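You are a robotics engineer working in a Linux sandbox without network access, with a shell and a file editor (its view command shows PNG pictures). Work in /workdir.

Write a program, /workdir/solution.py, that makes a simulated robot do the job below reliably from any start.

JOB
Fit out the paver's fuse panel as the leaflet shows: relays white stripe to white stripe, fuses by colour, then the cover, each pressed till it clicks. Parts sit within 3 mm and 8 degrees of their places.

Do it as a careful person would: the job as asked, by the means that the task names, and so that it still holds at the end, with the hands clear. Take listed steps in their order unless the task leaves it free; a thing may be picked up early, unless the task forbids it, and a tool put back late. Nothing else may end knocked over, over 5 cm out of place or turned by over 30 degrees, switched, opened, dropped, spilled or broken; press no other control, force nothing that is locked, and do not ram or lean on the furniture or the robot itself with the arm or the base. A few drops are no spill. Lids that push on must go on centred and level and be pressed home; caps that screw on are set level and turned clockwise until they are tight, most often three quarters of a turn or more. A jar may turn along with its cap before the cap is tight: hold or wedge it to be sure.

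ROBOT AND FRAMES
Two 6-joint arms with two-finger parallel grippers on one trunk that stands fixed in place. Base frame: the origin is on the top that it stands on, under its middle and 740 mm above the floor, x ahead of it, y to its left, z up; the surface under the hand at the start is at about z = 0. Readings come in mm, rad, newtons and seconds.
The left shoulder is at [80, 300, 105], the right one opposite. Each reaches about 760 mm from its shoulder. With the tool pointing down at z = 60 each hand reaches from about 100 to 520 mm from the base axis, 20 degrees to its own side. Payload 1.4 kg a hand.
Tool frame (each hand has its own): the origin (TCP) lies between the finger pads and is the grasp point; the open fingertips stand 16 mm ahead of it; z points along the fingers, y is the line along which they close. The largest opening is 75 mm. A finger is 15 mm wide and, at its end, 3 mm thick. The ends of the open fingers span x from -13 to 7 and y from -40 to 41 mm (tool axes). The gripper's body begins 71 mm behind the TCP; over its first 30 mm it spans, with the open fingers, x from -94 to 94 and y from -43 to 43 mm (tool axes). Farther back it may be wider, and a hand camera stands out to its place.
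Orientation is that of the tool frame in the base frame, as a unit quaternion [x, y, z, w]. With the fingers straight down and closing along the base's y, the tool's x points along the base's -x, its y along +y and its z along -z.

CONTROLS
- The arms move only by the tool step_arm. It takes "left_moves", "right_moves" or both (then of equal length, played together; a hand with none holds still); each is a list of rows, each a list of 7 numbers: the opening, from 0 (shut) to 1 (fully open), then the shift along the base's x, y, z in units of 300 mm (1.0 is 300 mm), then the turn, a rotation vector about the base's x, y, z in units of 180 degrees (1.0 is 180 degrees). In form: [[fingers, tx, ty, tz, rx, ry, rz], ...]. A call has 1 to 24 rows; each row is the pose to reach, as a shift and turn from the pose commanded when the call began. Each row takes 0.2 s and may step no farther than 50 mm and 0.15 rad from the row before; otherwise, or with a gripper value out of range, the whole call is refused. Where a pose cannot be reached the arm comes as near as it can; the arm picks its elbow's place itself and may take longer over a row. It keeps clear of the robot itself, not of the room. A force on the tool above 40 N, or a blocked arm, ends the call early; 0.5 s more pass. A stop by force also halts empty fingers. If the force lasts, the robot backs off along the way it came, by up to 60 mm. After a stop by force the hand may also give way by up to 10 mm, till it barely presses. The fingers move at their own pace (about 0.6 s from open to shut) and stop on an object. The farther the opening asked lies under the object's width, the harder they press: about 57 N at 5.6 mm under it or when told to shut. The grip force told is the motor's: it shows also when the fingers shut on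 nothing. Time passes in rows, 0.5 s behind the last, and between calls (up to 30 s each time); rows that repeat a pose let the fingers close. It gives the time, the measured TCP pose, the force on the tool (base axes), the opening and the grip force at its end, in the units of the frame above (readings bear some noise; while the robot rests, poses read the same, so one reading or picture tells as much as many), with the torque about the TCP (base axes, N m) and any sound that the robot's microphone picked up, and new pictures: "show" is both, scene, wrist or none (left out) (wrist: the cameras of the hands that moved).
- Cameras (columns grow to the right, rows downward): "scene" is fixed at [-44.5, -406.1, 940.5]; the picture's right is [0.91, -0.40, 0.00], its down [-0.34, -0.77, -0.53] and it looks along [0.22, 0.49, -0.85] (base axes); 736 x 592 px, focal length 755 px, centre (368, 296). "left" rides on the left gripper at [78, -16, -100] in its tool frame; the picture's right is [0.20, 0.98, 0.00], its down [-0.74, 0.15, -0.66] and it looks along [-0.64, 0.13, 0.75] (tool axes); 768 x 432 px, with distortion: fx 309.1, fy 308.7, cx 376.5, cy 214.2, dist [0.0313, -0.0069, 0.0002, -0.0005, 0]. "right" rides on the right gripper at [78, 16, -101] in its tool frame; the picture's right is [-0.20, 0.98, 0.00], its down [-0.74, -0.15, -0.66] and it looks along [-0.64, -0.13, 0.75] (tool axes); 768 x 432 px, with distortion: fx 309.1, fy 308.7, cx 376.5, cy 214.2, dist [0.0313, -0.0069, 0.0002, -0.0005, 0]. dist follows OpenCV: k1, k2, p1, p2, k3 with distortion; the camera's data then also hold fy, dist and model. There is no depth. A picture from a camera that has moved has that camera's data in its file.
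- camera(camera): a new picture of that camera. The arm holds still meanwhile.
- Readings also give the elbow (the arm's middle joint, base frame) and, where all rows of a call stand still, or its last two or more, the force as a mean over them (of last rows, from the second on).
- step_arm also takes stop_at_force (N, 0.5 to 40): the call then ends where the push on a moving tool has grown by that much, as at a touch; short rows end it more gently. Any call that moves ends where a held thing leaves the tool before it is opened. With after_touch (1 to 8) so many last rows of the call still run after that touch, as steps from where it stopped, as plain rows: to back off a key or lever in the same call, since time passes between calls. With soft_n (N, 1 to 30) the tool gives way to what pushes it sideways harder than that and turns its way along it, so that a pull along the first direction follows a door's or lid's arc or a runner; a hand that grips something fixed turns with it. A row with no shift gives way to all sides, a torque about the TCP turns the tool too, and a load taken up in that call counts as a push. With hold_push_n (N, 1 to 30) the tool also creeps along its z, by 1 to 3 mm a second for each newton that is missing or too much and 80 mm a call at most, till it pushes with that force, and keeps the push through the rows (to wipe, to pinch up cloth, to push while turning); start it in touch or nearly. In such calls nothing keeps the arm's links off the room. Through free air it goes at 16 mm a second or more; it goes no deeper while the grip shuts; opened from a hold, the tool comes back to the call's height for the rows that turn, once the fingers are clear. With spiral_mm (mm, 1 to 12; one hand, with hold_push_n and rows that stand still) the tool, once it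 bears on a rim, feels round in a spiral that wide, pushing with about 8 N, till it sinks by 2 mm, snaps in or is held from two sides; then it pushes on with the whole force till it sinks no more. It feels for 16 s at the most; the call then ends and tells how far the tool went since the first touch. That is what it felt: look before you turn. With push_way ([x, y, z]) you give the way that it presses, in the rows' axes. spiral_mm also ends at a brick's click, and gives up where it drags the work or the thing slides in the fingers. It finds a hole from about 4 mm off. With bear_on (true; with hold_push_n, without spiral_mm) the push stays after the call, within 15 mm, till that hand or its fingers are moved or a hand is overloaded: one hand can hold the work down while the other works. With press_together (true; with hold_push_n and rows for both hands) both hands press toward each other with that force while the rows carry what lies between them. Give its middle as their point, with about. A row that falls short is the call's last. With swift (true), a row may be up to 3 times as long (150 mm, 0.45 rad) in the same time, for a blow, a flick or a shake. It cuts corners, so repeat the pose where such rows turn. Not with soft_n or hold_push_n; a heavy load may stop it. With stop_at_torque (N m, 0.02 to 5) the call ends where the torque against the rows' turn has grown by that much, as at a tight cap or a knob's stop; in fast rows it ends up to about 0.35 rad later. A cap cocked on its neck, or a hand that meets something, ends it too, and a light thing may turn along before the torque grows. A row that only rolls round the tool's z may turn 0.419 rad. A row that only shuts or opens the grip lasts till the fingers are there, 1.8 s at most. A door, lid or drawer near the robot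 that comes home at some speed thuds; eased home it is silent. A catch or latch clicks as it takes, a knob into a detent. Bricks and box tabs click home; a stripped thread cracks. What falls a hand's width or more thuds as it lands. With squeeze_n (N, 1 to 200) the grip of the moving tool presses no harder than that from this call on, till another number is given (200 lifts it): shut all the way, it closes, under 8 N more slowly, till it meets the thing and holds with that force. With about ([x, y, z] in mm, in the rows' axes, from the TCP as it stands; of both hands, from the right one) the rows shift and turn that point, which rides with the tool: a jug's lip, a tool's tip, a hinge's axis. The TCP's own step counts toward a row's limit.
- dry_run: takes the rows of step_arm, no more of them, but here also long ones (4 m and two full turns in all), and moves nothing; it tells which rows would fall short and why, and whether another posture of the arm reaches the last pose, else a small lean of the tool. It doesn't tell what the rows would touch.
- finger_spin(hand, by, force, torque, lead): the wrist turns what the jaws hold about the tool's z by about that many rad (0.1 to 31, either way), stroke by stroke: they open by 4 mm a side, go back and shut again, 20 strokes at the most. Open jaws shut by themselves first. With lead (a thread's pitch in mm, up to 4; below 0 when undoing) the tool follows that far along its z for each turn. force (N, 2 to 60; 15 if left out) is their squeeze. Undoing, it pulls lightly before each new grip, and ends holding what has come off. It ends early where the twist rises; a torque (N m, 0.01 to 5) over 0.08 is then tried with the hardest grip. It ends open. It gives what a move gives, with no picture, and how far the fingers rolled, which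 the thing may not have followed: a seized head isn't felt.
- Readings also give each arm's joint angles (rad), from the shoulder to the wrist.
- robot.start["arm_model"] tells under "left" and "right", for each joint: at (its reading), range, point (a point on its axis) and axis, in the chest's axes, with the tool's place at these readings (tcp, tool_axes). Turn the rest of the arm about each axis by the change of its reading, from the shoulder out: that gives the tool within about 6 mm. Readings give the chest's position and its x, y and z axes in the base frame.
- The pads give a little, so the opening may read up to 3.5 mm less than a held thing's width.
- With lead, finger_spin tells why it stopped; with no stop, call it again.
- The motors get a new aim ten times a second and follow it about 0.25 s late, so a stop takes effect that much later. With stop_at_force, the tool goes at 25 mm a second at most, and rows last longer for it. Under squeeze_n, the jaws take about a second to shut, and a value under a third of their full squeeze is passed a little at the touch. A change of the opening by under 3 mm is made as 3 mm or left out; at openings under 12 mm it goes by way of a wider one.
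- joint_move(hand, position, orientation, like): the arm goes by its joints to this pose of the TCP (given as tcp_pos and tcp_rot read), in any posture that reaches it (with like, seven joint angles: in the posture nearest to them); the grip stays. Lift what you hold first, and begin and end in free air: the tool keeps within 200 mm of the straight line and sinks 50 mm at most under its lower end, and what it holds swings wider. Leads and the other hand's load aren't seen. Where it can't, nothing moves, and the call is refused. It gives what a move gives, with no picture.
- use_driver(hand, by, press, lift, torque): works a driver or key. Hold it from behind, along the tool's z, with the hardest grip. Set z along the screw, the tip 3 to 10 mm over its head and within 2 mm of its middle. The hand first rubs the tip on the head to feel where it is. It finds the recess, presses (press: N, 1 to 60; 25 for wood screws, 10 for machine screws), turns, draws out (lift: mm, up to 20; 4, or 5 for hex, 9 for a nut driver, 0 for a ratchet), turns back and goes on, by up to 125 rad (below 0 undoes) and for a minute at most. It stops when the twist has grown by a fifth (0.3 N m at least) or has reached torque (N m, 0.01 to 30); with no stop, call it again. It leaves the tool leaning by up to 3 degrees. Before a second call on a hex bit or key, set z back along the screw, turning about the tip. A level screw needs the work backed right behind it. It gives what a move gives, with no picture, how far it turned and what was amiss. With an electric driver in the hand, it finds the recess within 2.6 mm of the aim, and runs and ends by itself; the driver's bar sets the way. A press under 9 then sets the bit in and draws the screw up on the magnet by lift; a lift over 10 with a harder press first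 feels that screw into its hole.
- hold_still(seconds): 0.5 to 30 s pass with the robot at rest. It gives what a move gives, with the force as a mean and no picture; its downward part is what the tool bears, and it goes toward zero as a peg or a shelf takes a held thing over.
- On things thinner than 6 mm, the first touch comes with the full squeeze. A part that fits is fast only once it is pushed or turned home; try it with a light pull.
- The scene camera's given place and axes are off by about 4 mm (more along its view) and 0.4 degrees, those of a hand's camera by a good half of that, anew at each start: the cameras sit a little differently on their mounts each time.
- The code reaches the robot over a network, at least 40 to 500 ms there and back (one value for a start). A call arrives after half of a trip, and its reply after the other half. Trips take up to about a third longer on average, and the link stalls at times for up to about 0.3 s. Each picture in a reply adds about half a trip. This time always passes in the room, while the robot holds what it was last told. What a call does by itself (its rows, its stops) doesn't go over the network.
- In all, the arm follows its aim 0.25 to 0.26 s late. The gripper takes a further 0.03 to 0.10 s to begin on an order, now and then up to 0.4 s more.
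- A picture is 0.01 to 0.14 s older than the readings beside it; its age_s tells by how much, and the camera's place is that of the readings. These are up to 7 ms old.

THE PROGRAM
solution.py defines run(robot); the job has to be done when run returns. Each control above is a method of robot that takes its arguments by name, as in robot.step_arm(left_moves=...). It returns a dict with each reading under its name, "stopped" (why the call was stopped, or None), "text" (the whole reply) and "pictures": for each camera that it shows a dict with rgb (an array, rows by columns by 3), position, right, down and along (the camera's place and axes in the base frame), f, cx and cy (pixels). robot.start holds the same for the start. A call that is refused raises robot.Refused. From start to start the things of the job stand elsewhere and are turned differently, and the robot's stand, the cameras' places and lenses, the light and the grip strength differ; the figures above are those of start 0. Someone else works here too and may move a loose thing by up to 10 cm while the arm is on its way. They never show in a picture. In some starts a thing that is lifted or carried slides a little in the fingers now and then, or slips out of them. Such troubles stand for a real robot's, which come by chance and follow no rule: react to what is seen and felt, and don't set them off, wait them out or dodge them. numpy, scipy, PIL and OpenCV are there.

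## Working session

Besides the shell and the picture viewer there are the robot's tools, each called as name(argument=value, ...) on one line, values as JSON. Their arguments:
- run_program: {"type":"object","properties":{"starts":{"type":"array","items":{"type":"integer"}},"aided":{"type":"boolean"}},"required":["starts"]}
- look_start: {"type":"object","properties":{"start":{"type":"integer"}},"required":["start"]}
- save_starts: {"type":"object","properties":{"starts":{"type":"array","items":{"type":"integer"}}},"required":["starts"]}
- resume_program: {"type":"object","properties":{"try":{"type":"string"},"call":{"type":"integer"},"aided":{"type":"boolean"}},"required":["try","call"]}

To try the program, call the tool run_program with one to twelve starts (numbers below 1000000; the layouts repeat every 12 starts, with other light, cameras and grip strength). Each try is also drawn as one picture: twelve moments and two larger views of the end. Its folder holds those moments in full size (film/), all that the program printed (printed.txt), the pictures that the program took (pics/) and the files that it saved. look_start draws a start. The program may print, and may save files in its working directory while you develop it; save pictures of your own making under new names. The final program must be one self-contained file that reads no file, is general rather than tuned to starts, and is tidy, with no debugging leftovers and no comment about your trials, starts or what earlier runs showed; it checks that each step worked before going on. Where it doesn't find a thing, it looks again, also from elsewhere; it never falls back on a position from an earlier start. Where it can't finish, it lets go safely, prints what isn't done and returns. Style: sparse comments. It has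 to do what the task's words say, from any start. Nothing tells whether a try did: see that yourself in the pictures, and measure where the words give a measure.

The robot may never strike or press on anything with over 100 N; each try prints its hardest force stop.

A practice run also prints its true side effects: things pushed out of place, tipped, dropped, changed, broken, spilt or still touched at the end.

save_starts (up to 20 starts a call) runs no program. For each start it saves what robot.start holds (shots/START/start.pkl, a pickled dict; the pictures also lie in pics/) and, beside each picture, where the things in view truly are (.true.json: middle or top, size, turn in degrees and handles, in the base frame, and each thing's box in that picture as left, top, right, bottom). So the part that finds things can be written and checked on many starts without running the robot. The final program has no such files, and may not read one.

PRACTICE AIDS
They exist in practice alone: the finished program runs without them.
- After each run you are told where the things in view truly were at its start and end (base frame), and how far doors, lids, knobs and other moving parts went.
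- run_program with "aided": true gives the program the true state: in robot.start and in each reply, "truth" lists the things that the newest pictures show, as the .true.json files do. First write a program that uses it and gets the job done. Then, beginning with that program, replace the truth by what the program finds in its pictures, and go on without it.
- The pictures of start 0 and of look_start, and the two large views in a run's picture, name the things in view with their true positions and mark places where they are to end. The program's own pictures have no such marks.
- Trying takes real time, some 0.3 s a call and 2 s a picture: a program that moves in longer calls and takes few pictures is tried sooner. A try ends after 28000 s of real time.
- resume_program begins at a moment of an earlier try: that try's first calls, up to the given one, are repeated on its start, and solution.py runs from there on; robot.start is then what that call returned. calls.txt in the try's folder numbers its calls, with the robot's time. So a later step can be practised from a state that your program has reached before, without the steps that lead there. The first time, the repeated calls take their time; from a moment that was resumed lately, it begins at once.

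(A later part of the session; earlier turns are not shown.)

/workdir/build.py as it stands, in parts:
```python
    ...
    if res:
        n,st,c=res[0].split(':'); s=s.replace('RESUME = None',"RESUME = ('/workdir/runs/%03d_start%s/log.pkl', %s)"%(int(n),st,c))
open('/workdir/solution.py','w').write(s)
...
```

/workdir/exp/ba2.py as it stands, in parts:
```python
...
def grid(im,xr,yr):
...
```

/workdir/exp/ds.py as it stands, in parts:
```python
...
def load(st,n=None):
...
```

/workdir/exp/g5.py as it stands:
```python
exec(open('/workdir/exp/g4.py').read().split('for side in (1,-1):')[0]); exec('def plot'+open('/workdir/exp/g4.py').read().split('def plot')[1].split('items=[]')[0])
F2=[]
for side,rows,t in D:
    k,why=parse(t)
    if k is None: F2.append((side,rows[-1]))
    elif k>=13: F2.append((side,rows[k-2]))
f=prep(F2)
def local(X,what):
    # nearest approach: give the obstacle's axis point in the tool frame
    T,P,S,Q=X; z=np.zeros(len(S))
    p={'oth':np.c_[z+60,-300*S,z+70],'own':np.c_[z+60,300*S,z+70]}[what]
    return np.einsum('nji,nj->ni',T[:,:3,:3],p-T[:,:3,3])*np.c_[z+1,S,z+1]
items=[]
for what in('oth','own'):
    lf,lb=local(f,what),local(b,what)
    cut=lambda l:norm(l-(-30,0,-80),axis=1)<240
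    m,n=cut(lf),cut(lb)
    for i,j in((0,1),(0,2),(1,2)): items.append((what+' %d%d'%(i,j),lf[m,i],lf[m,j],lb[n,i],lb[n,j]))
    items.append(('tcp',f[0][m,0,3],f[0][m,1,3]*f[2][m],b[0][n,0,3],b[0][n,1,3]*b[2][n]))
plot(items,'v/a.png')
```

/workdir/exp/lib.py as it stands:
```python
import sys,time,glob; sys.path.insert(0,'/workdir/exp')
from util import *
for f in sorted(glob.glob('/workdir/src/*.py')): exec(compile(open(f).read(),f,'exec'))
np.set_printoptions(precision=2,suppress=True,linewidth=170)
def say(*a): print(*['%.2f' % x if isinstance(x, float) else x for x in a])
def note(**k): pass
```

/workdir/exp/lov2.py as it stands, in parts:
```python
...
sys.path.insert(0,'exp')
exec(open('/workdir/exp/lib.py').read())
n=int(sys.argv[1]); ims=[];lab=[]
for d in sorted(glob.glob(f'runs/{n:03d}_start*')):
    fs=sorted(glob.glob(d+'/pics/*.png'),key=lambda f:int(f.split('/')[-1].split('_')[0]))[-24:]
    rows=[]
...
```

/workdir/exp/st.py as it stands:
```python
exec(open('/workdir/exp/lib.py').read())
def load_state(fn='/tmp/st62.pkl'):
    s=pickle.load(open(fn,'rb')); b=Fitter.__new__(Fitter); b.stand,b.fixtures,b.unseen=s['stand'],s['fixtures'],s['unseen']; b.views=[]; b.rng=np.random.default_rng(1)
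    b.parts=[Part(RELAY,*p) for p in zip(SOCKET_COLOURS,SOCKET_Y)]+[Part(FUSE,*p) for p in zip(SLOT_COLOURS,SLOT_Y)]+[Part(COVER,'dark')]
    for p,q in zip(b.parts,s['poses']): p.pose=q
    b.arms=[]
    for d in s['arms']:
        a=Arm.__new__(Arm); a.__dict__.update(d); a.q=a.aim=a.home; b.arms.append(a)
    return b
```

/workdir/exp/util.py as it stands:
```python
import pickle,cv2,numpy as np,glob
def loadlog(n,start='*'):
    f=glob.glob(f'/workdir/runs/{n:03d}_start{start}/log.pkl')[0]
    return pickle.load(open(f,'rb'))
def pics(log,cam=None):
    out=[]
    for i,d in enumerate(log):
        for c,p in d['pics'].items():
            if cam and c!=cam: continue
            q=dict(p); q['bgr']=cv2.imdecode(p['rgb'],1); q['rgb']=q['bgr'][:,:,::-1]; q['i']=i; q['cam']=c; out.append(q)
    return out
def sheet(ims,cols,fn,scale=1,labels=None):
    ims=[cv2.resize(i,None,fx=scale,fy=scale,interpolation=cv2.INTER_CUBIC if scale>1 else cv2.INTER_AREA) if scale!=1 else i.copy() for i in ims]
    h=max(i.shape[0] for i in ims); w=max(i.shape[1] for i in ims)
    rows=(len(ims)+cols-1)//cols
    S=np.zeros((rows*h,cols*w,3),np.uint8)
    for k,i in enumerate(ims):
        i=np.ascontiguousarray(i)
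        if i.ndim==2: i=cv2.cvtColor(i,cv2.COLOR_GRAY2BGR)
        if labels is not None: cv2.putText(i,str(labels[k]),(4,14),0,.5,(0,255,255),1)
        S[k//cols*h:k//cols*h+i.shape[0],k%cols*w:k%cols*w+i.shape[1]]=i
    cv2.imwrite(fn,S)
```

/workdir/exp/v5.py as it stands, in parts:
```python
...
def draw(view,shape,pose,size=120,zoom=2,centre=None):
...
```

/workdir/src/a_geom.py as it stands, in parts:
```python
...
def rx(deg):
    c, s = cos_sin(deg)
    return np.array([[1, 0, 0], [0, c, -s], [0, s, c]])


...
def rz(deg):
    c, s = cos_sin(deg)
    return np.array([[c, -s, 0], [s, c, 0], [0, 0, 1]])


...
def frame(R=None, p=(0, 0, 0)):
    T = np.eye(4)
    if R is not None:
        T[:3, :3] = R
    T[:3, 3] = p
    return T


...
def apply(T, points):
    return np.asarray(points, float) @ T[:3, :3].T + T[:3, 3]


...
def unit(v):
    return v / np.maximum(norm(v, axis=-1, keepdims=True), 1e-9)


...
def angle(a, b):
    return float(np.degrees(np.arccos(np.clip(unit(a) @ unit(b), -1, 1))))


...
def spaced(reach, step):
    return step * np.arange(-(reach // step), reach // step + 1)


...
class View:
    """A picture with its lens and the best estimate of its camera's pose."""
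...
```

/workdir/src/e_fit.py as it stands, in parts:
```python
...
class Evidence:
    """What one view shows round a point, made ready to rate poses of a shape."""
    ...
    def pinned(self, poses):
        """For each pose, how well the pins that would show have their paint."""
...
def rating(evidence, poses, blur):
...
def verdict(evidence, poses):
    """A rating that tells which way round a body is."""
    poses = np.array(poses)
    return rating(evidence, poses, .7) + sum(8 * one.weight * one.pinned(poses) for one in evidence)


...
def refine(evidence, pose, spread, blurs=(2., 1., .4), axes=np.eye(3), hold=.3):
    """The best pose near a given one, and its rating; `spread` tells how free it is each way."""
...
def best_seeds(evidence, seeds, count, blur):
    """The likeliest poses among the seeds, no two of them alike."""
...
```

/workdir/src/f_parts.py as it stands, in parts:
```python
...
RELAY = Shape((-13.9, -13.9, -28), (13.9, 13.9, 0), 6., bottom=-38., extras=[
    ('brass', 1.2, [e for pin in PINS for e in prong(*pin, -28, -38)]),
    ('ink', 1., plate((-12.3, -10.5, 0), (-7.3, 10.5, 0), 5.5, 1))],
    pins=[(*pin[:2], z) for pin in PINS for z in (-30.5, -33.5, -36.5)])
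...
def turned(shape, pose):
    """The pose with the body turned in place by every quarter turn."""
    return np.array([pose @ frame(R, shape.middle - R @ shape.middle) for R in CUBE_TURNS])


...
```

View /workdir/v/a.png

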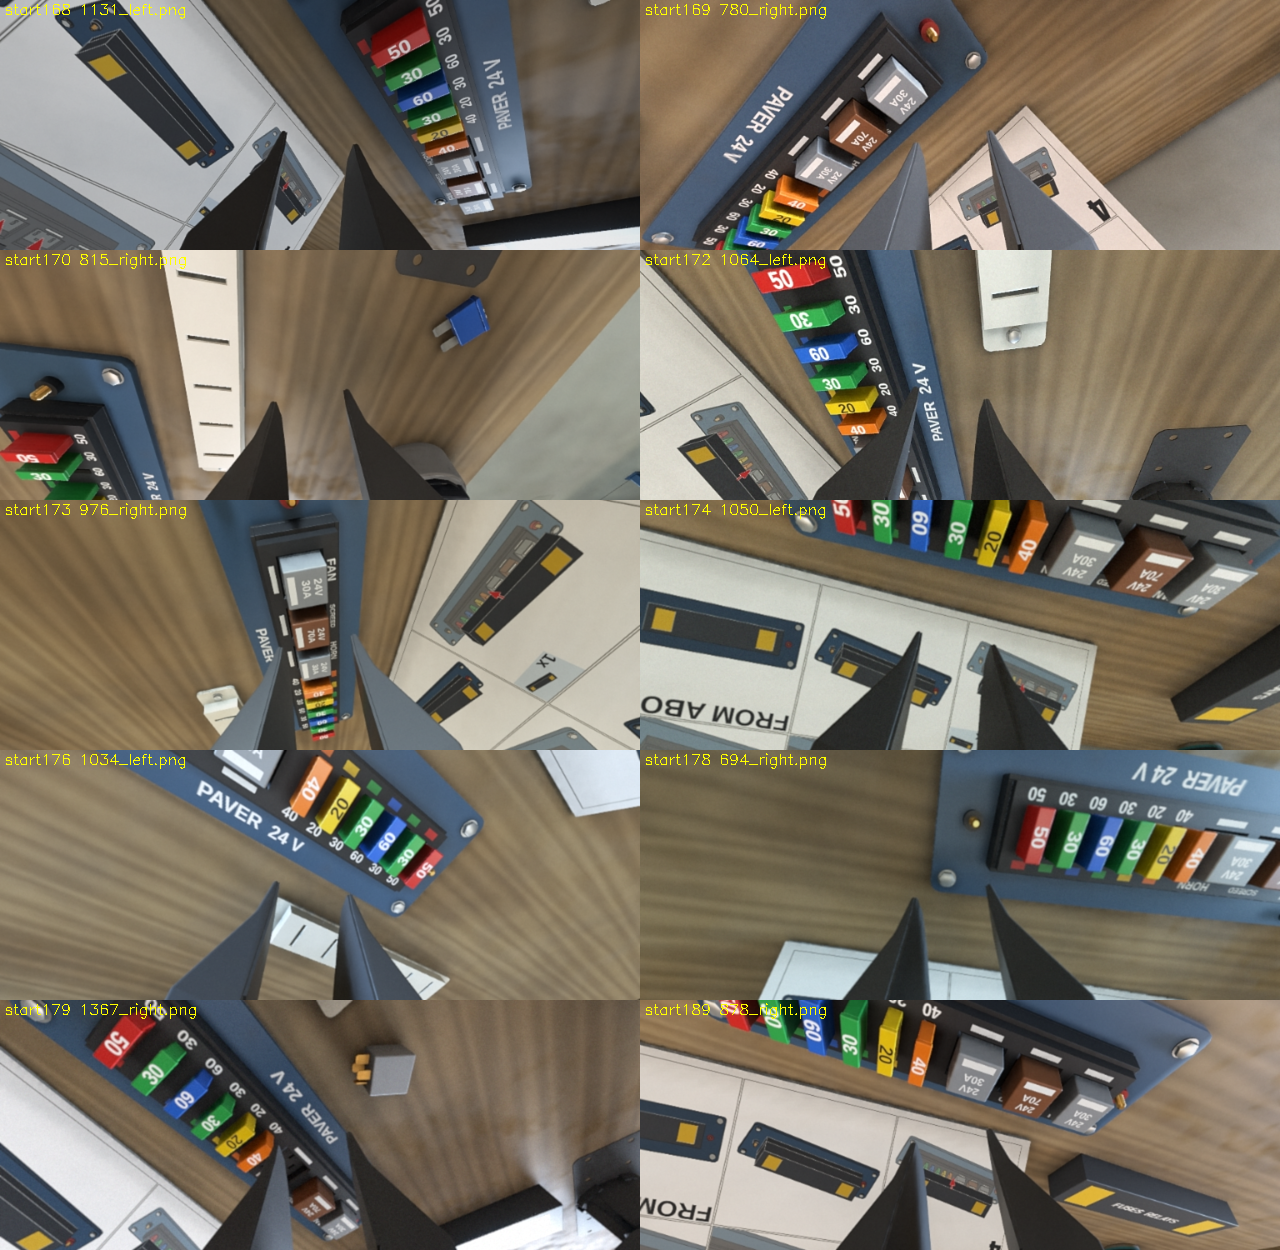

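View /workdir/runs/030_start179/film.png

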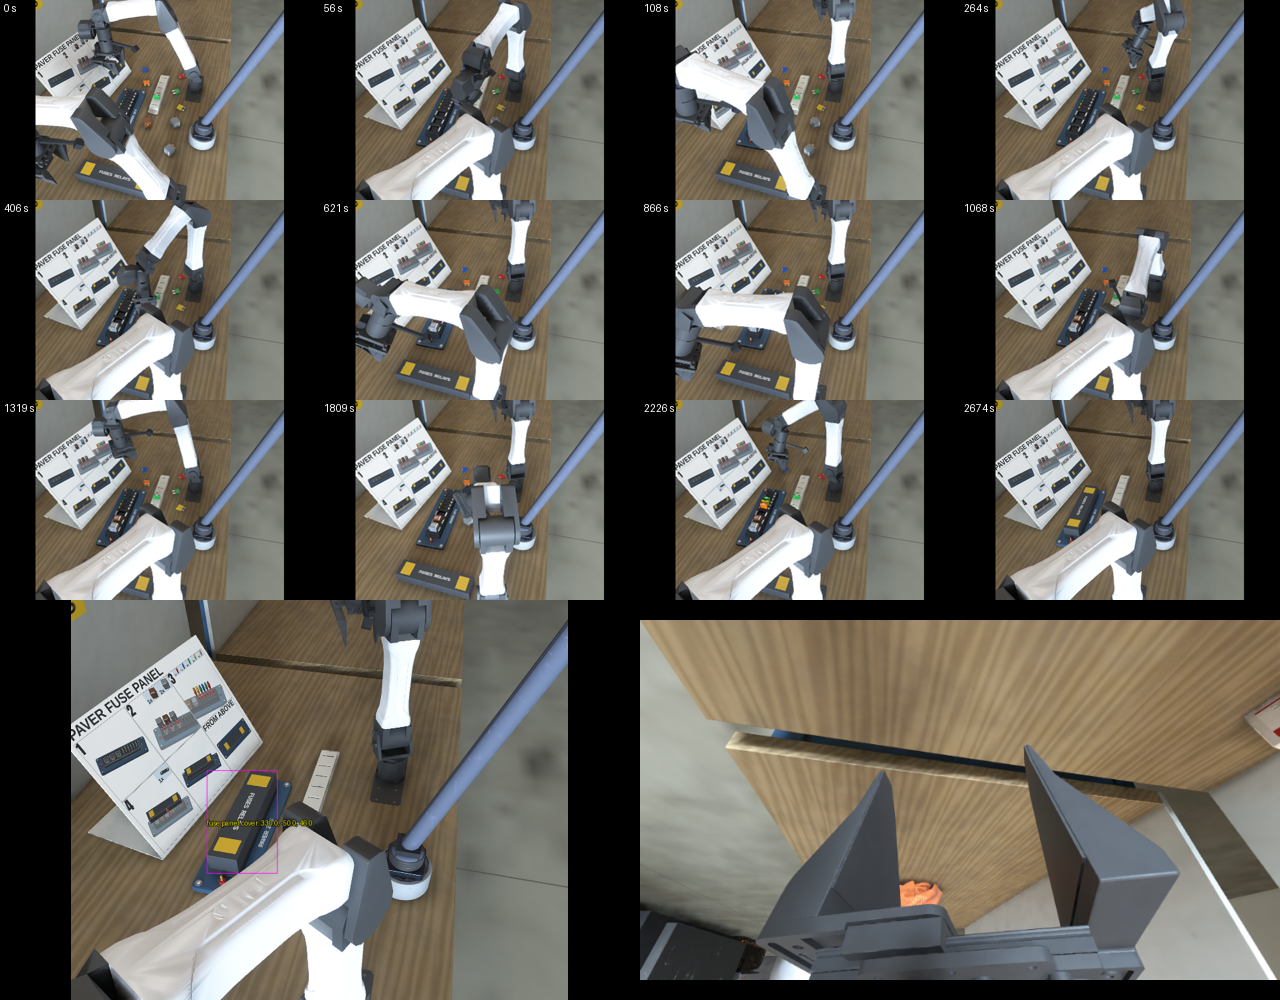

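```bash
cd /workdir; cat > exp/ps.py <<'E'
import sys,glob,json,cv2,numpy as np
exec(open('/workdir/exp/lib.py').read())
d=glob.glob('runs/%03d_start%s'%(int(sys.argv[1].split(':')[0]),sys.argv[1].split(':')[1]))[0]
a,b=map(int,sys.argv[2].split('-')); ims=[];lab=[]
fs=[f for f in sorted(glob.glob(d+'/pics/*.png'),key=lambda f:int(f.split('/')[-1].split('_')[0])) if a<=int(f.split('/')[-1].split('_')[0])<=b]
for f in fs[:48]:
    im=cv2.imread(f); ims.append(cv2.resize(im[50:260,275:485],(160,160))); lab.append(f.split('/')[-1][:-4].replace('_left','L').replace('_right','R'))
print(len(fs)); sheet(ims,8,'v/a.png',1,lab)
E
python exp/ps.py 30:179 300-700; cat runs/030_start179/pics/1367_right.json
```

```text
41
{"position": [238.2, -136.0, 207.3], "right": [-0.797, 0.5867, 0.1435], "down": [0.5125, 0.5311, 0.6749], "along": [0.3197, 0.6113, -0.7239], "f": 309.1, "cx": 376.5, "cy": 214.2, "fy": 308.7, "dist": [0.0313, -0.0069, 0.0002, -0.0005, 0], "model": "radial", "age_s": 0.043}
```

View /workdir/v/a.png

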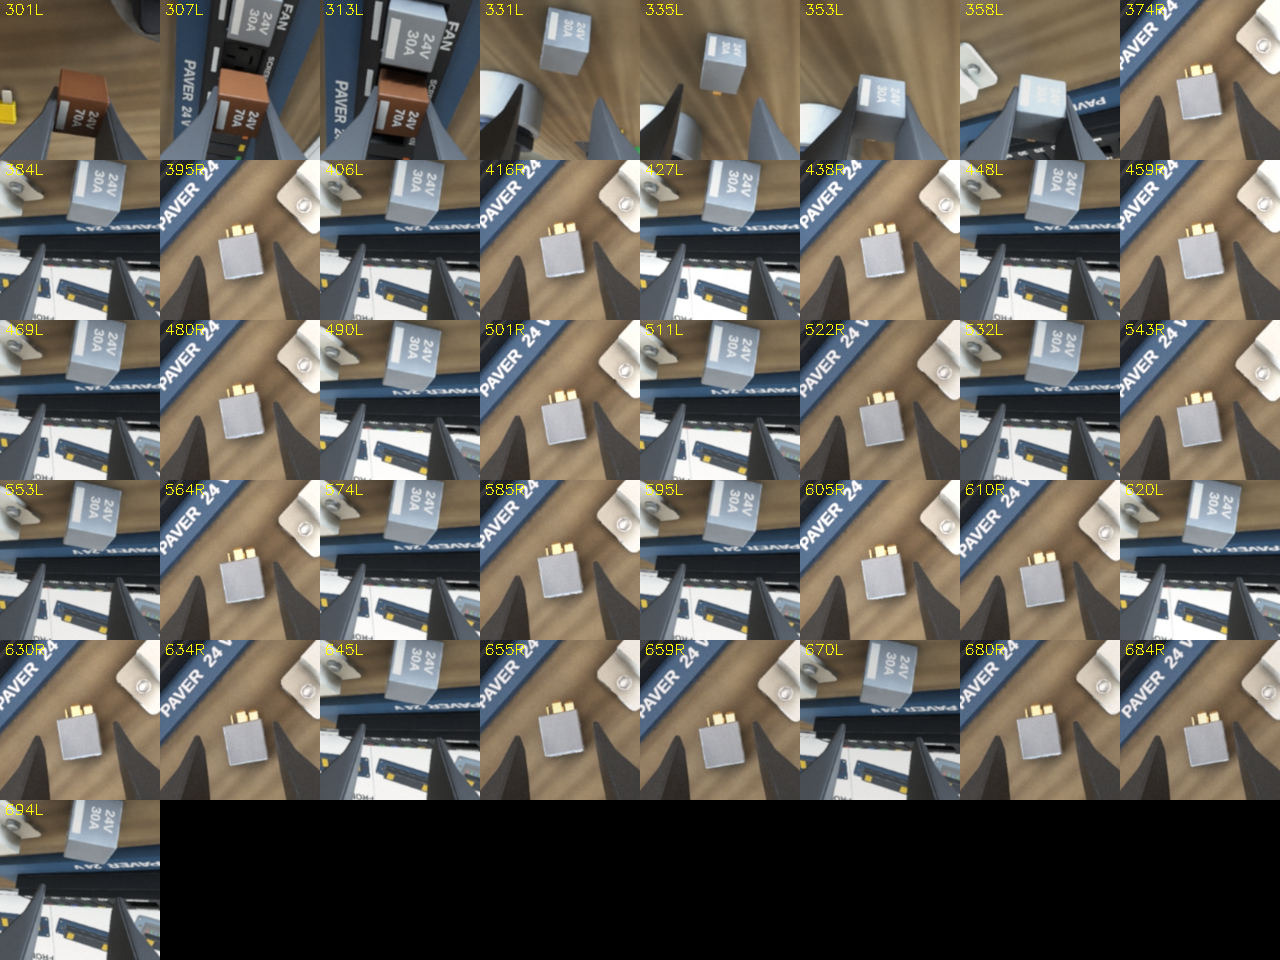

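```bash
cd /workdir; cat > exp/q4.py <<'E'
import json
exec(open('/workdir/exp/v5.py').read())
def pv(f):
    p=json.load(open(f+'.json')); p['rgb']=cv2.imread(f+'.png')[:,:,::-1]; return View(p)
ims=[]
for name,px in (('384_left',(398,95)),('395_right',(380,178)),('406_left',(398,92)),('416_right',(380,176))):
    v=pv('runs/030_start179/pics/'+name)
    ray=v.pose[:3,:3]@np.r_[(np.array(px)-v.c)/v.f,1]; point=v.pose[:3,3]+ray*(14-v.pose[2,3])/ray[2]
    best=None
    for s in (-14,-7,0,7,14):
        pt=point+unit(ray)*s; ev=[Evidence(v,RELAY,'grey',pt,25)]
        seeds=np.array([frame(R,pt+d-R@RELAY.middle) for R in [rz(a)@rx(90) for a in range(0,360,10)] for d in grid(spaced(6,3),spaced(6,3),0).reshape(-1,3)])
        for sd in best_seeds(ev,seeds,4,1.5):
            f=refine(ev,sd,(2,2,2,3,3,4))
            ps=turned(RELAY,f[0]); k=verdict(ev,ps).argmax(); f=refine(ev,ps[k],(1,1,1,2,2,2),(1.,.4)); r=verdict(ev,[f[0]])[0]
            if best is None or r>best[0]: best=(r,f[0],ev)
    r,pose,ev=best
    ps=[pose@frame(rz(a)) for a in (0,90,180,270)]
    print(name,apply(pose,RELAY.middle).round(),'z',pose[:3,2].round(2),'head view %.0f'%angle(pose[:3,2],v.pose[:3,3]-pose[:3,3]))
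    for p in ps: print('   x',p[:3,0].round(1),'verdict %.0f rating %.0f pins %.1f'%(verdict(ev,[p])[0],rating(ev,np.array([p]),.7)[0],8*ev[0].weight*ev[0].pinned(np.array([p]))[0]))
    ims.append(draw(v,RELAY,pose,130,2))
sheet(ims,4,'v/a.png',1,list(range(4)))
E
export OMP_NUM_THREADS=1 OPENBLAS_NUM_THREADS=1; time python exp/q4.py
```

```text
384_left [207. -55.  24.] z [-0.76  0.65 -0.03] head view 30
   x [ 0.6  0.8 -0.1] verdict 398 rating 398 pins 0.0
   x [-0.  -0.1 -1. ] verdict 326 rating 326 pins 0.0
   x [-0.6 -0.8  0.1] verdict 320 rating 320 pins 0.0
   x [0.  0.1 1. ] verdict 322 rating 322 pins 0.0
395_right [209. -35.   8.] z [-0.79  0.6   0.12] head view 85
   x [-0.6 -0.8  0. ] verdict 383 rating 367 pins 16.3
   x [ 0.1 -0.   1. ] verdict 358 rating 358 pins 0.1
   x [ 0.6  0.8 -0. ] verdict 348 rating 344 pins 3.7
   x [-0.1  0.  -1. ] verdict 355 rating 351 pins 3.8
406_left [207. -55.  24.] z [-0.76  0.64 -0.03] head view 30
   x [ 0.6  0.8 -0.1] verdict 398 rating 398 pins 0.0
   x [-0.  -0.1 -1. ] verdict 323 rating 323 pins 0.0
   x [-0.6 -0.8  0.1] verdict 319 rating 319 pins 0.0
   x [0.  0.1 1. ] verdict 321 rating 321 pins 0.0
416_right [207. -37.  16.] z [-0.79  0.61  0.09] head view 87
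   x [-0.2 -0.1 -1. ] verdict 369 rating 361 pins 7.7
   x [-0.6 -0.8  0.2] verdict 323 rating 312 pins 10.6
   x [0.2 0.1 1. ] verdict 314 rating 299 pins 15.0
   x [ 0.6  0.8 -0.2] verdict 293 rating 287 pins 5.9
real	0m12.194s
user	0m11.949s
sys	0m0.252s
```

View /workdir/v/a.png

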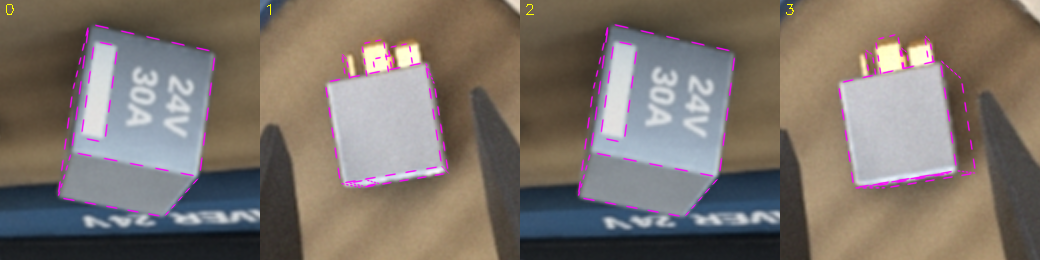

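```bash
cd /workdir; python exp/ps.py 30:170 500-860; ls runs/030_start170/pics | grep png | sort -n | tail -62 | tr '\n' ' '
```

```text
58
459_left.png 470_left.png 474_left.png 478_left.png 502_right.png 510_right.png 514_right.png 523_right.png 533_right.png 538_right.png 547_right.png 551_right.png 556_right.png 583_left.png 593_left.png 597_left.png 603_left.png 607_left.png 613_left.png 629_left.png 643_left.png 648_left.png 650_left.png 652_left.png 657_left.png 661_left.png 672_right.png 683_right.png 689_right.png 705_left.png 715_left.png 719_left.png 726_left.png 730_left.png 736_left.png 758_right.png 769_right.png 773_right.png 780_right.png 785_right.png 790_right.png 806_right.png 808_right.png 810_right.png 815_right.png 817_right.png 819_right.png 821_right.png 825_right.png 828_right.png 830_right.png 832_right.png 836_right.png 840_right.png 842_right.png 844_right.png 849_right.png 851_right.png 853_right.png 855_right.png 857_right.png 859_right.png 
```

View /workdir/v/a.png

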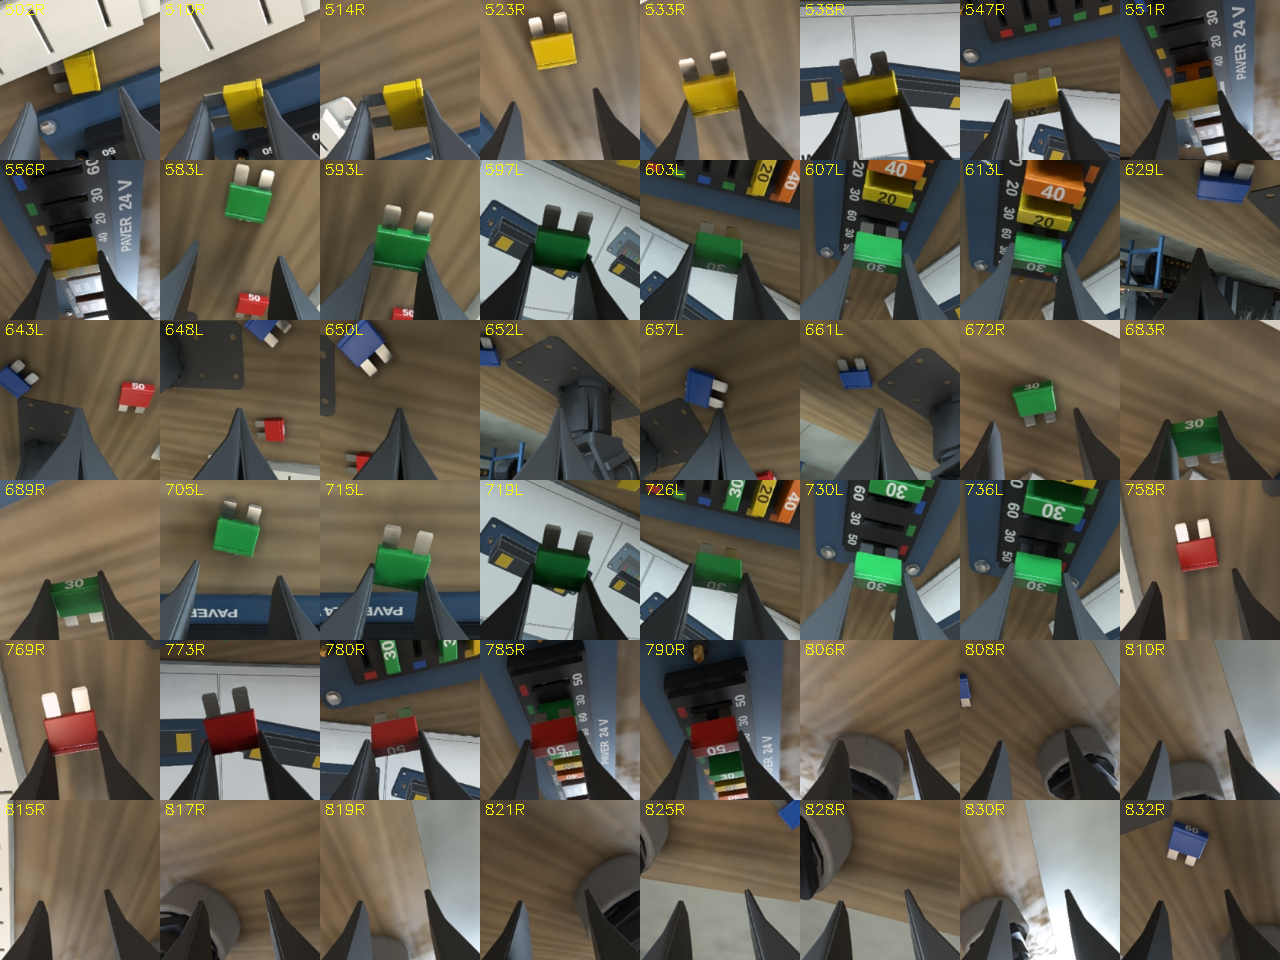

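```bash
cd /workdir; for d in runs/024_start98 runs/025_start122 runs/027_start134 runs/028_start158; do echo $d; grep -A1 -E "blue fuse (take|drag)|^blue" $d/say.txt | grep -E "blue" | cut -c1-140; grep dragged $d/say.txt; done
```

```text
runs/024_start98
[718] == blue fuse drag left 1.64 [-308. -221.   22.] tilt 46 t=1359
[728] == blue fuse drag left 2.24 [-303. -217.   23.] tilt 45 t=1393
[746] == blue fuse drag left 2.15 [-303. -217.   22.] tilt 41 t=1438
[770] == blue fuse drag left 2.80 [-311. -218.   24.] tilt 44 t=1513
[804] == blue fuse drag left 2.13 [-302. -217.   23.] tilt 44 t=1605
[812] == blue fuse drag left 2.17 [-303. -218.   21.] tilt 43 t=1637
[822] == blue fuse drag left 1.51 [-304. -217.   22.] tilt 46 t=1669
[898] == blue fuse drag left 3.50 [-304. -219.   25.] tilt 40 t=1865
blue fuse: there is no clear way
[898] == blue fuse drag left 3.82 [-302. -222.   23.] tilt 42 t=1865
blue fuse: there is no clear way
[898] == blue fuse drag left 4.16 [-307. -225.   23.] tilt 43 t=1865
blue fuse: there is no clear way
[898] == blue fuse drag left 3.61 [-310. -222.   25.] tilt 16 t=1865
blue fuse: there is no clear way
[898] == blue fuse drag left 4.36 [-301. -221.   23.] tilt 43 t=1865
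blue fuse: there is no clear way
[898] == blue fuse drag right 3.24 [-305. -219.   25.] tilt 43 t=1814
[936] == blue fuse drag left 2.80 [-302. -219.   23.] tilt 41 t=1913
[952] == blue fuse drag left 2.85 [-312. -221.   25.] tilt 30 t=2018
[972] == blue fuse take right 3.09 [-290. -180.   17.] tilt 0 t=1989
[1012] == blue fuse take right 0.56 [-116.   15.   17.] tilt 0 t=2134
[796]   dragged [11.35 43.72  4.9  -0.07  0.01 -0.02] [14.24 53.13  0.  ] [0.6, -9.2, -0.8]
[924]   dragged [-27.17  42.27   1.99  -0.05  -0.    -0.01] [-27.5   47.63   0.  ] [0.6, -8.0, 6.9]
[964]   dragged [12.11 47.16 -1.42 -0.02  0.02 -0.01] [14.24 53.13  0.  ] [1.6, -9.4, 0.8]
runs/025_start122
[557] == blue fuse drag left 1.74 [-306. -220.   23.] tilt 46 t=954
[583] == blue fuse drag left 1.96 [-301. -215.   23.] tilt 45 t=1001
[611] == blue fuse drag left 0.99 [-308. -209.   25.] tilt 31 t=1049
[641] == blue fuse take right 2.89 [-278. -180.   19.] tilt 15 t=1090
[674] == blue fuse take right 0.55 [-134.   39.   17.] tilt 0 t=1186
[575]   dragged [27.16 45.43 -7.87 -0.01  0.   -0.  ] [27.5  47.63  0.  ] [0.6, -8.6, -1.3]
[597]   dragged [13.07 49.89 -7.85 -0.01  0.01 -0.01] [14.24 53.13  0.  ] [0.7, -9.5, -0.9]
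[633]   dragged [25.65 42.45 -0.62 -0.03  0.02 -0.01] [27.5  47.63  0.  ] [1.0, -8.4, -0.4]
runs/027_start134
[679] == blue fuse drag left 2.60 [-306. -227.   32.] tilt 41 t=1039
[683] == blue fuse drag left 1.82 [-307. -221.   25.] tilt 46 t=1054
[709] == blue fuse drag left 2.49 [-303. -219.   23.] tilt 43 t=1102
[726] == blue fuse take right 3.16 [-291. -182.   17.] tilt 0 t=965
[767] == blue fuse take right 0.55 [-163.   40.   17.] tilt 0 t=1199
[699]   dragged [24.93 38.45  4.36 -0.05 -0.   -0.01] [27.5  47.63  0.  ] [-1.9, -8.7, 0.9]
[721]   dragged [12.43 44.37  0.04 -0.04  0.   -0.01] [14.24 53.13  0.  ] [-0.4, -9.6, 1.6]
runs/028_start158
[562] == blue fuse drag left 2.19 [-307. -221.   28.] tilt 48 t=1094
[580] == blue fuse drag left 2.53 [-304. -219.   23.] tilt 45 t=1136
[612] == blue fuse take right 3.38 [-290. -182.   17.] tilt 0 t=1181
[650] == blue fuse take right 0.55 [-163.   40.   17.] tilt 0 t=1301
[604]   dragged [12.82 43.61 -0.63 -0.04  0.01 -0.01] [14.24 53.13  0.  ] [0.5, -8.7, 1.1]
```

```bash
cd /workdir; ls exp | tr '\n' ' '; grep -ln "dry_run" exp/*.py
```

```text
aims.py ba1.pkl ba1.py ba2.pkl ba2.py base0.py cal.pkl calls.py check.py col.pkl ds.py e1.py e10run.py e2.py e3.py e4.py e4run.py e5run.py e6run.py e7run.py e8run.py e9run.py f1.py final_v1.py fits.pkl found24.pkl found25.pkl found26.pkl found27.pkl found28.pkl found29.pkl found30.pkl found31.pkl found32.pkl found33.pkl found34.pkl found35.pkl g1.py g2.py g3.py g4.py g5.py g6.py g7.py geo.py h9.py kin.py last.py lib.py lint.py lo.py lo2.py lov.py lov2.py m1.py m2.py o1.py o2.py o3.py o4.py o5.py p1.py p10.py p11.py p12.py p13.py p14.py p15.py p16.py p17.py p2.py p20.py p21.py p3.py p4.py p5.py p6.py p7.py p8.py p9.py panels.pkl ps.py q1.py q2.py q3.py q4.py r1.py r2.py r3.py r4.py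 r5.py r6.py rests.py rp.py show.py st.py sub.py sv.py t1.py t10.py t2.py t3.py t4.py t5.py t6.py t7.py t8.py t9.py util.py v1.py v10.py v11.py v2.py v3.py v4.py v5.py v6.py v7.py v8.py v9.py w1.py w10.py w11.py w12.py w13.py w14.py w15.py w2.py w3.py w4.py w5.py w6.py w7.py w8.py w9.py x1.py x2.py x3.py x4.py x5.py x6.py x7.py y1.py y2.py y3.py y4.py exp/e10run.py
exp/e9run.py
exp/final_v1.py
exp/g1.py
```

```bash
cd /workdir; cat > /tmp/x.py <<'E'
exec(open('/workdir/exp/lib.py').read())
ims=[cv2.resize(cv2.imread('runs/030_start170/pics/%s.png'%n),(640,360)) for n in ('629_left','643_left','657_left','661_left')]
sheet(ims,2,'v/a.png',1,[629,643,657,661])
E
python /tmp/x.py; ls /tmp/st*.pkl | tr '\n' ' '; cat exp/p13.py
```

```text
/tmp/st14.pkl /tmp/st164.pkl /tmp/st26.pkl /tmp/st38.pkl /tmp/st50.pkl /tmp/st58.pkl /tmp/st59.pkl /tmp/st60.pkl /tmp/st61.pkl /tmp/st62.pkl /tmp/st63.pkl /tmp/st64.pkl /tmp/st65.pkl /tmp/st66.pkl /tmp/st67.pkl /tmp/st68.pkl /tmp/st69.pkl /tmp/st74.pkl exec(open('/workdir/exp/st.py').read())
from collections import Counter
for st in map(int,sys.argv[1:]):
    b=load_state(f'/tmp/st{st}.pkl'); part=b.parts[6]; pl=Plan(b,part); pose=part.pose; shape=FUSE; hull=apply(pose,shape.hull); rng=np.random.default_rng(0)
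    way=np.array([14,53,0]); out=[]
    for arm in b.arms:
        C=Counter()
        for _ in range(8000):
            draw=rng.uniform(-1,1,6); x,y,_=apply(pose,shape.middle+.4*shape.half*draw[:3])
            T=tool((x,y,hull[:,2].max()),*draw[3:]*(180,45,35))@shift(*-(FINGERTIPS+(6.5*np.sign(draw[4]),0,0)))
            if pl.strain(arm,T,0)<np.inf: C['start']+=1; C['both']+=pl.strain(arm,shift(*way)@T,0)<np.inf
        out.append(dict(C))
    d=pl.dragging(pose); print(st,apply(inv(b.stand),part.middle()),out,'%.1f'%d.cost)
```

View /workdir/v/a.png

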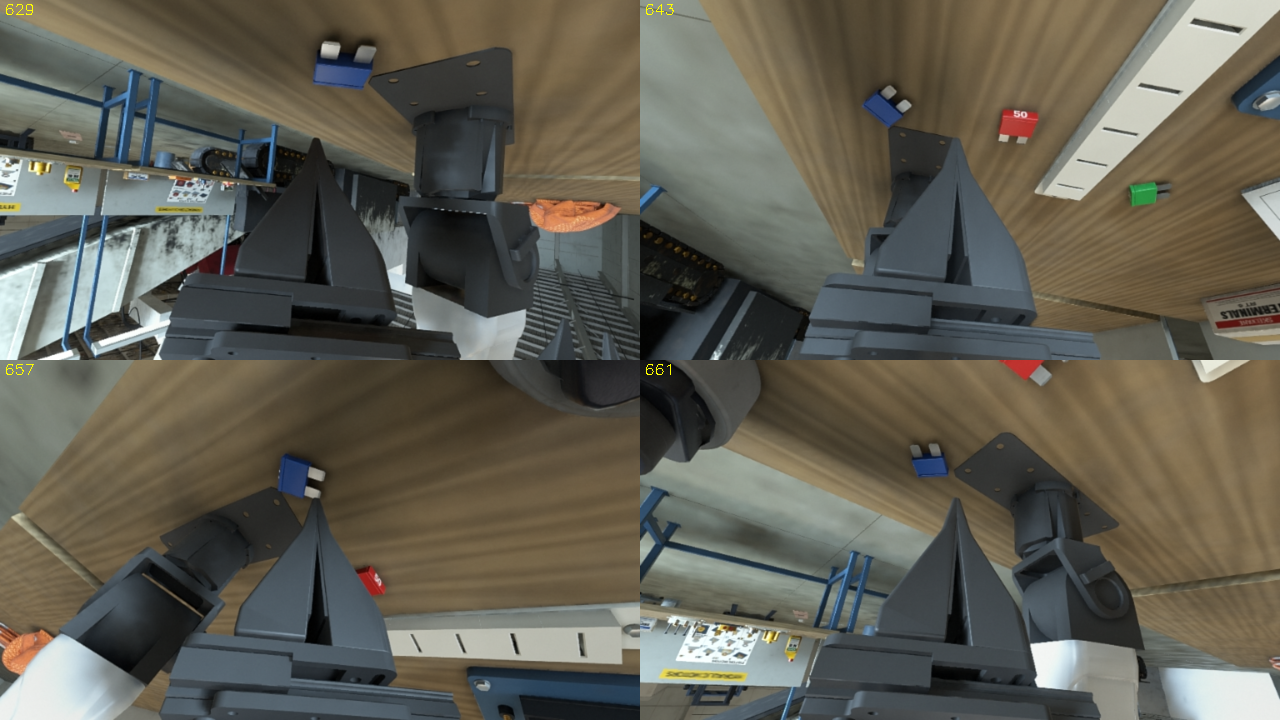

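```bash
cd /workdir; cat exp/e10run.py; echo ------; cat exp/g6.py | head -50; echo -----; cat exp/g7.py | head -50
```

```text
def run(robot):
    b=Bench(robot); L,R=b.arms
    for a in b.arms: a.reset()
    R.send(R.lead([R.solve(tool((260,-300,200),0,10))])); R.send(R.lead([R.home]))
    q0=joints_for(tool((200,40,120),-70,0),1)
    L.send([joints_for(tool((260,300,180),0,0),1),q0])
    rng=np.random.default_rng(0); out=[]
    start=chain(L.aim,1)[0]
    while len(out)<700:
        a=rng.uniform(-50,60); r=rng.uniform(52,115)
        p=np.array([r*cos_sin(a)[0],r*cos_sin(a)[1],rng.uniform(0,12)])
        T=tool(p,-85+rng.uniform(-115,115),rng.uniform(-45,45),0)@shift(0,0,-16)
        q=joints_for(T,1)
        if q is None or (q<L.limits[:,0]+2).any() or (q>L.limits[:,1]-2).any(): continue
        op=float(rng.choice([0,.55])); lee=L.leeway(q,op*75)
        if not -14<lee<28: continue
        qs=q0+(q-q0)*(np.linspace(0,1,9)[1:]**.6)[:,None]
        steps=[gap(chain(a,1)[0],start) for a in qs]
        if max(norm(s[3:]) for s in steps)>2.9: continue
        try: r=robot.dry_run(left_moves=[[op,*map(float,s[:3]/300),*map(float,s[3:]/np.pi)] for s in steps])
        except robot.Refused: continue
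        out.append((qs,op,r['text']))
    pickle.dump(out,open('dry.pkl','wb'))
    say(out[0][2])
------
exec(open('/workdir/exp/g5.py').read().split('def local')[0])
from scipy.optimize import least_squares
def boxd(p,c,h):
    o=np.abs(p-c)-h; return norm(np.maximum(o,0),axis=-1)+np.minimum(o.max(-1),0)
def pts(X,W):
    T,P,S,Q=X; bl=np.array([hand_balls(W,s) for s in S])
    return np.einsum('nij,nkj->nki',T[:,:3,:3],bl[...,:3])+T[:,None,:3,3],bl[...,3]
def dist(X,pr,v,split=False):
    T,P,S,Q=X; p,r=pr; hx,hy,top,m,rb,ru,rt,ht=v[:8]
    pa=p*1; pa[...,1]=np.abs(pa[...,1])
    d=[boxd(pa,np.array([60,300,0]),np.array([hx,hy,top]))-m, seg(pa,np.array([60,300,0.]),np.array([60,300,100.]))-rb,
       seg(p,P[:,None,1],P[:,None,2])-ru, seg(p,np.array([0,0,-50.]),np.array([0,0,ht]))-rt]
    d=np.array(d)-r
    return d if split else d.min((0,2))
if sys.argv[0].endswith('g6.py'):
  for W in (30,75):
    pb,pf=pts(b,W),pts(f,W)
    res=lambda v: np.r_[dist(b,pb,v),np.minimum(dist(f,pf,v),0)]
    s=least_squares(res,[40,100,50,8,50,34,50,40],loss='soft_l1',f_scale=3,diff_step=1e-3,max_nfev=25)
    db,df=dist(b,pb,s.x),dist(f,pf,s.x)
    print(W,s.x.round(1),'boundary',np.percentile(db,[1,5,25,50,75,95,99]).round(1),'feasible',np.percentile(df,[.2,1,5]).round(1))
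    d=dist(b,pb,s.x,True); k=d.min(2).argmin(0); j=d.min(0).argmin(1)
    for kk in range(4): print('  body',kk,(k==kk).sum(),np.percentile(db[k==kk],[5,25,50,75,95]).round(1) if (k==kk).any() else '')
    bl=hand_balls(W,1)
    for jj in np.unique(j):
        if (j==jj).sum()>15: print('  ball',bl[jj],(j==jj).sum(),np.percentile(db[j==jj],[5,50,95]).round(1))
-----
exec(open('/workdir/exp/g6.py').read())
base=hand_balls(30,1); fixed=base[~((base[:,0]==78)&(base[:,2]==-100))]
def pts2(X,extra):
    T,P,S,Q=X; bl=np.vstack([fixed,extra]); bl=bl[None]*np.c_[S*0+1,S,S*0+1,S*0+1][:,None]
    return np.einsum('nij,nkj->nki',T[:,:3,:3],bl[...,:3])+T[:,None,:3,3],bl[...,3]
def d2(X,v): return dist(X,pts2(X,v[8:].reshape(-1,4)),v)
sel=lambda X,n:tuple(a[::n] for a in X)
res=lambda v: np.r_[d2(b,v),np.minimum(d2(sel(f,2),v),0),.02*(v-v0)]
for v0 in (np.array([25,105,50,5,58,41,48,50,78,-16,-100,22.]),np.array([25,105,50,5,58,41,48,50,80,-30,-100,17.,80,0,-100,17.])):
    s=least_squares(res,v0,loss='soft_l1',f_scale=2,max_nfev=18)
    db,df=d2(b,s.x),d2(f,s.x)
    print(s.x.round(1),'boundary',np.percentile(db,[1,5,25,50,75,95,99]).round(1),'feasible',np.percentile(df,[.2,1,5]).round(1))
    d=dist(b,pts2(b,s.x[8:].reshape(-1,4)),s.x,True); k=d.min(2).argmin(0)
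    for kk in range(4): print('  body',kk,(k==kk).sum(),np.percentile(db[k==kk],[5,25,50,75,95]).round(1) if (k==kk).any() else '')
    for i in np.argsort(-db)[:12]: print('   ',b[2][i],b[3][i].round(),b[0][i][:3,3].round(),b[1][i][4].round(),db[i].round(),k[i])
```

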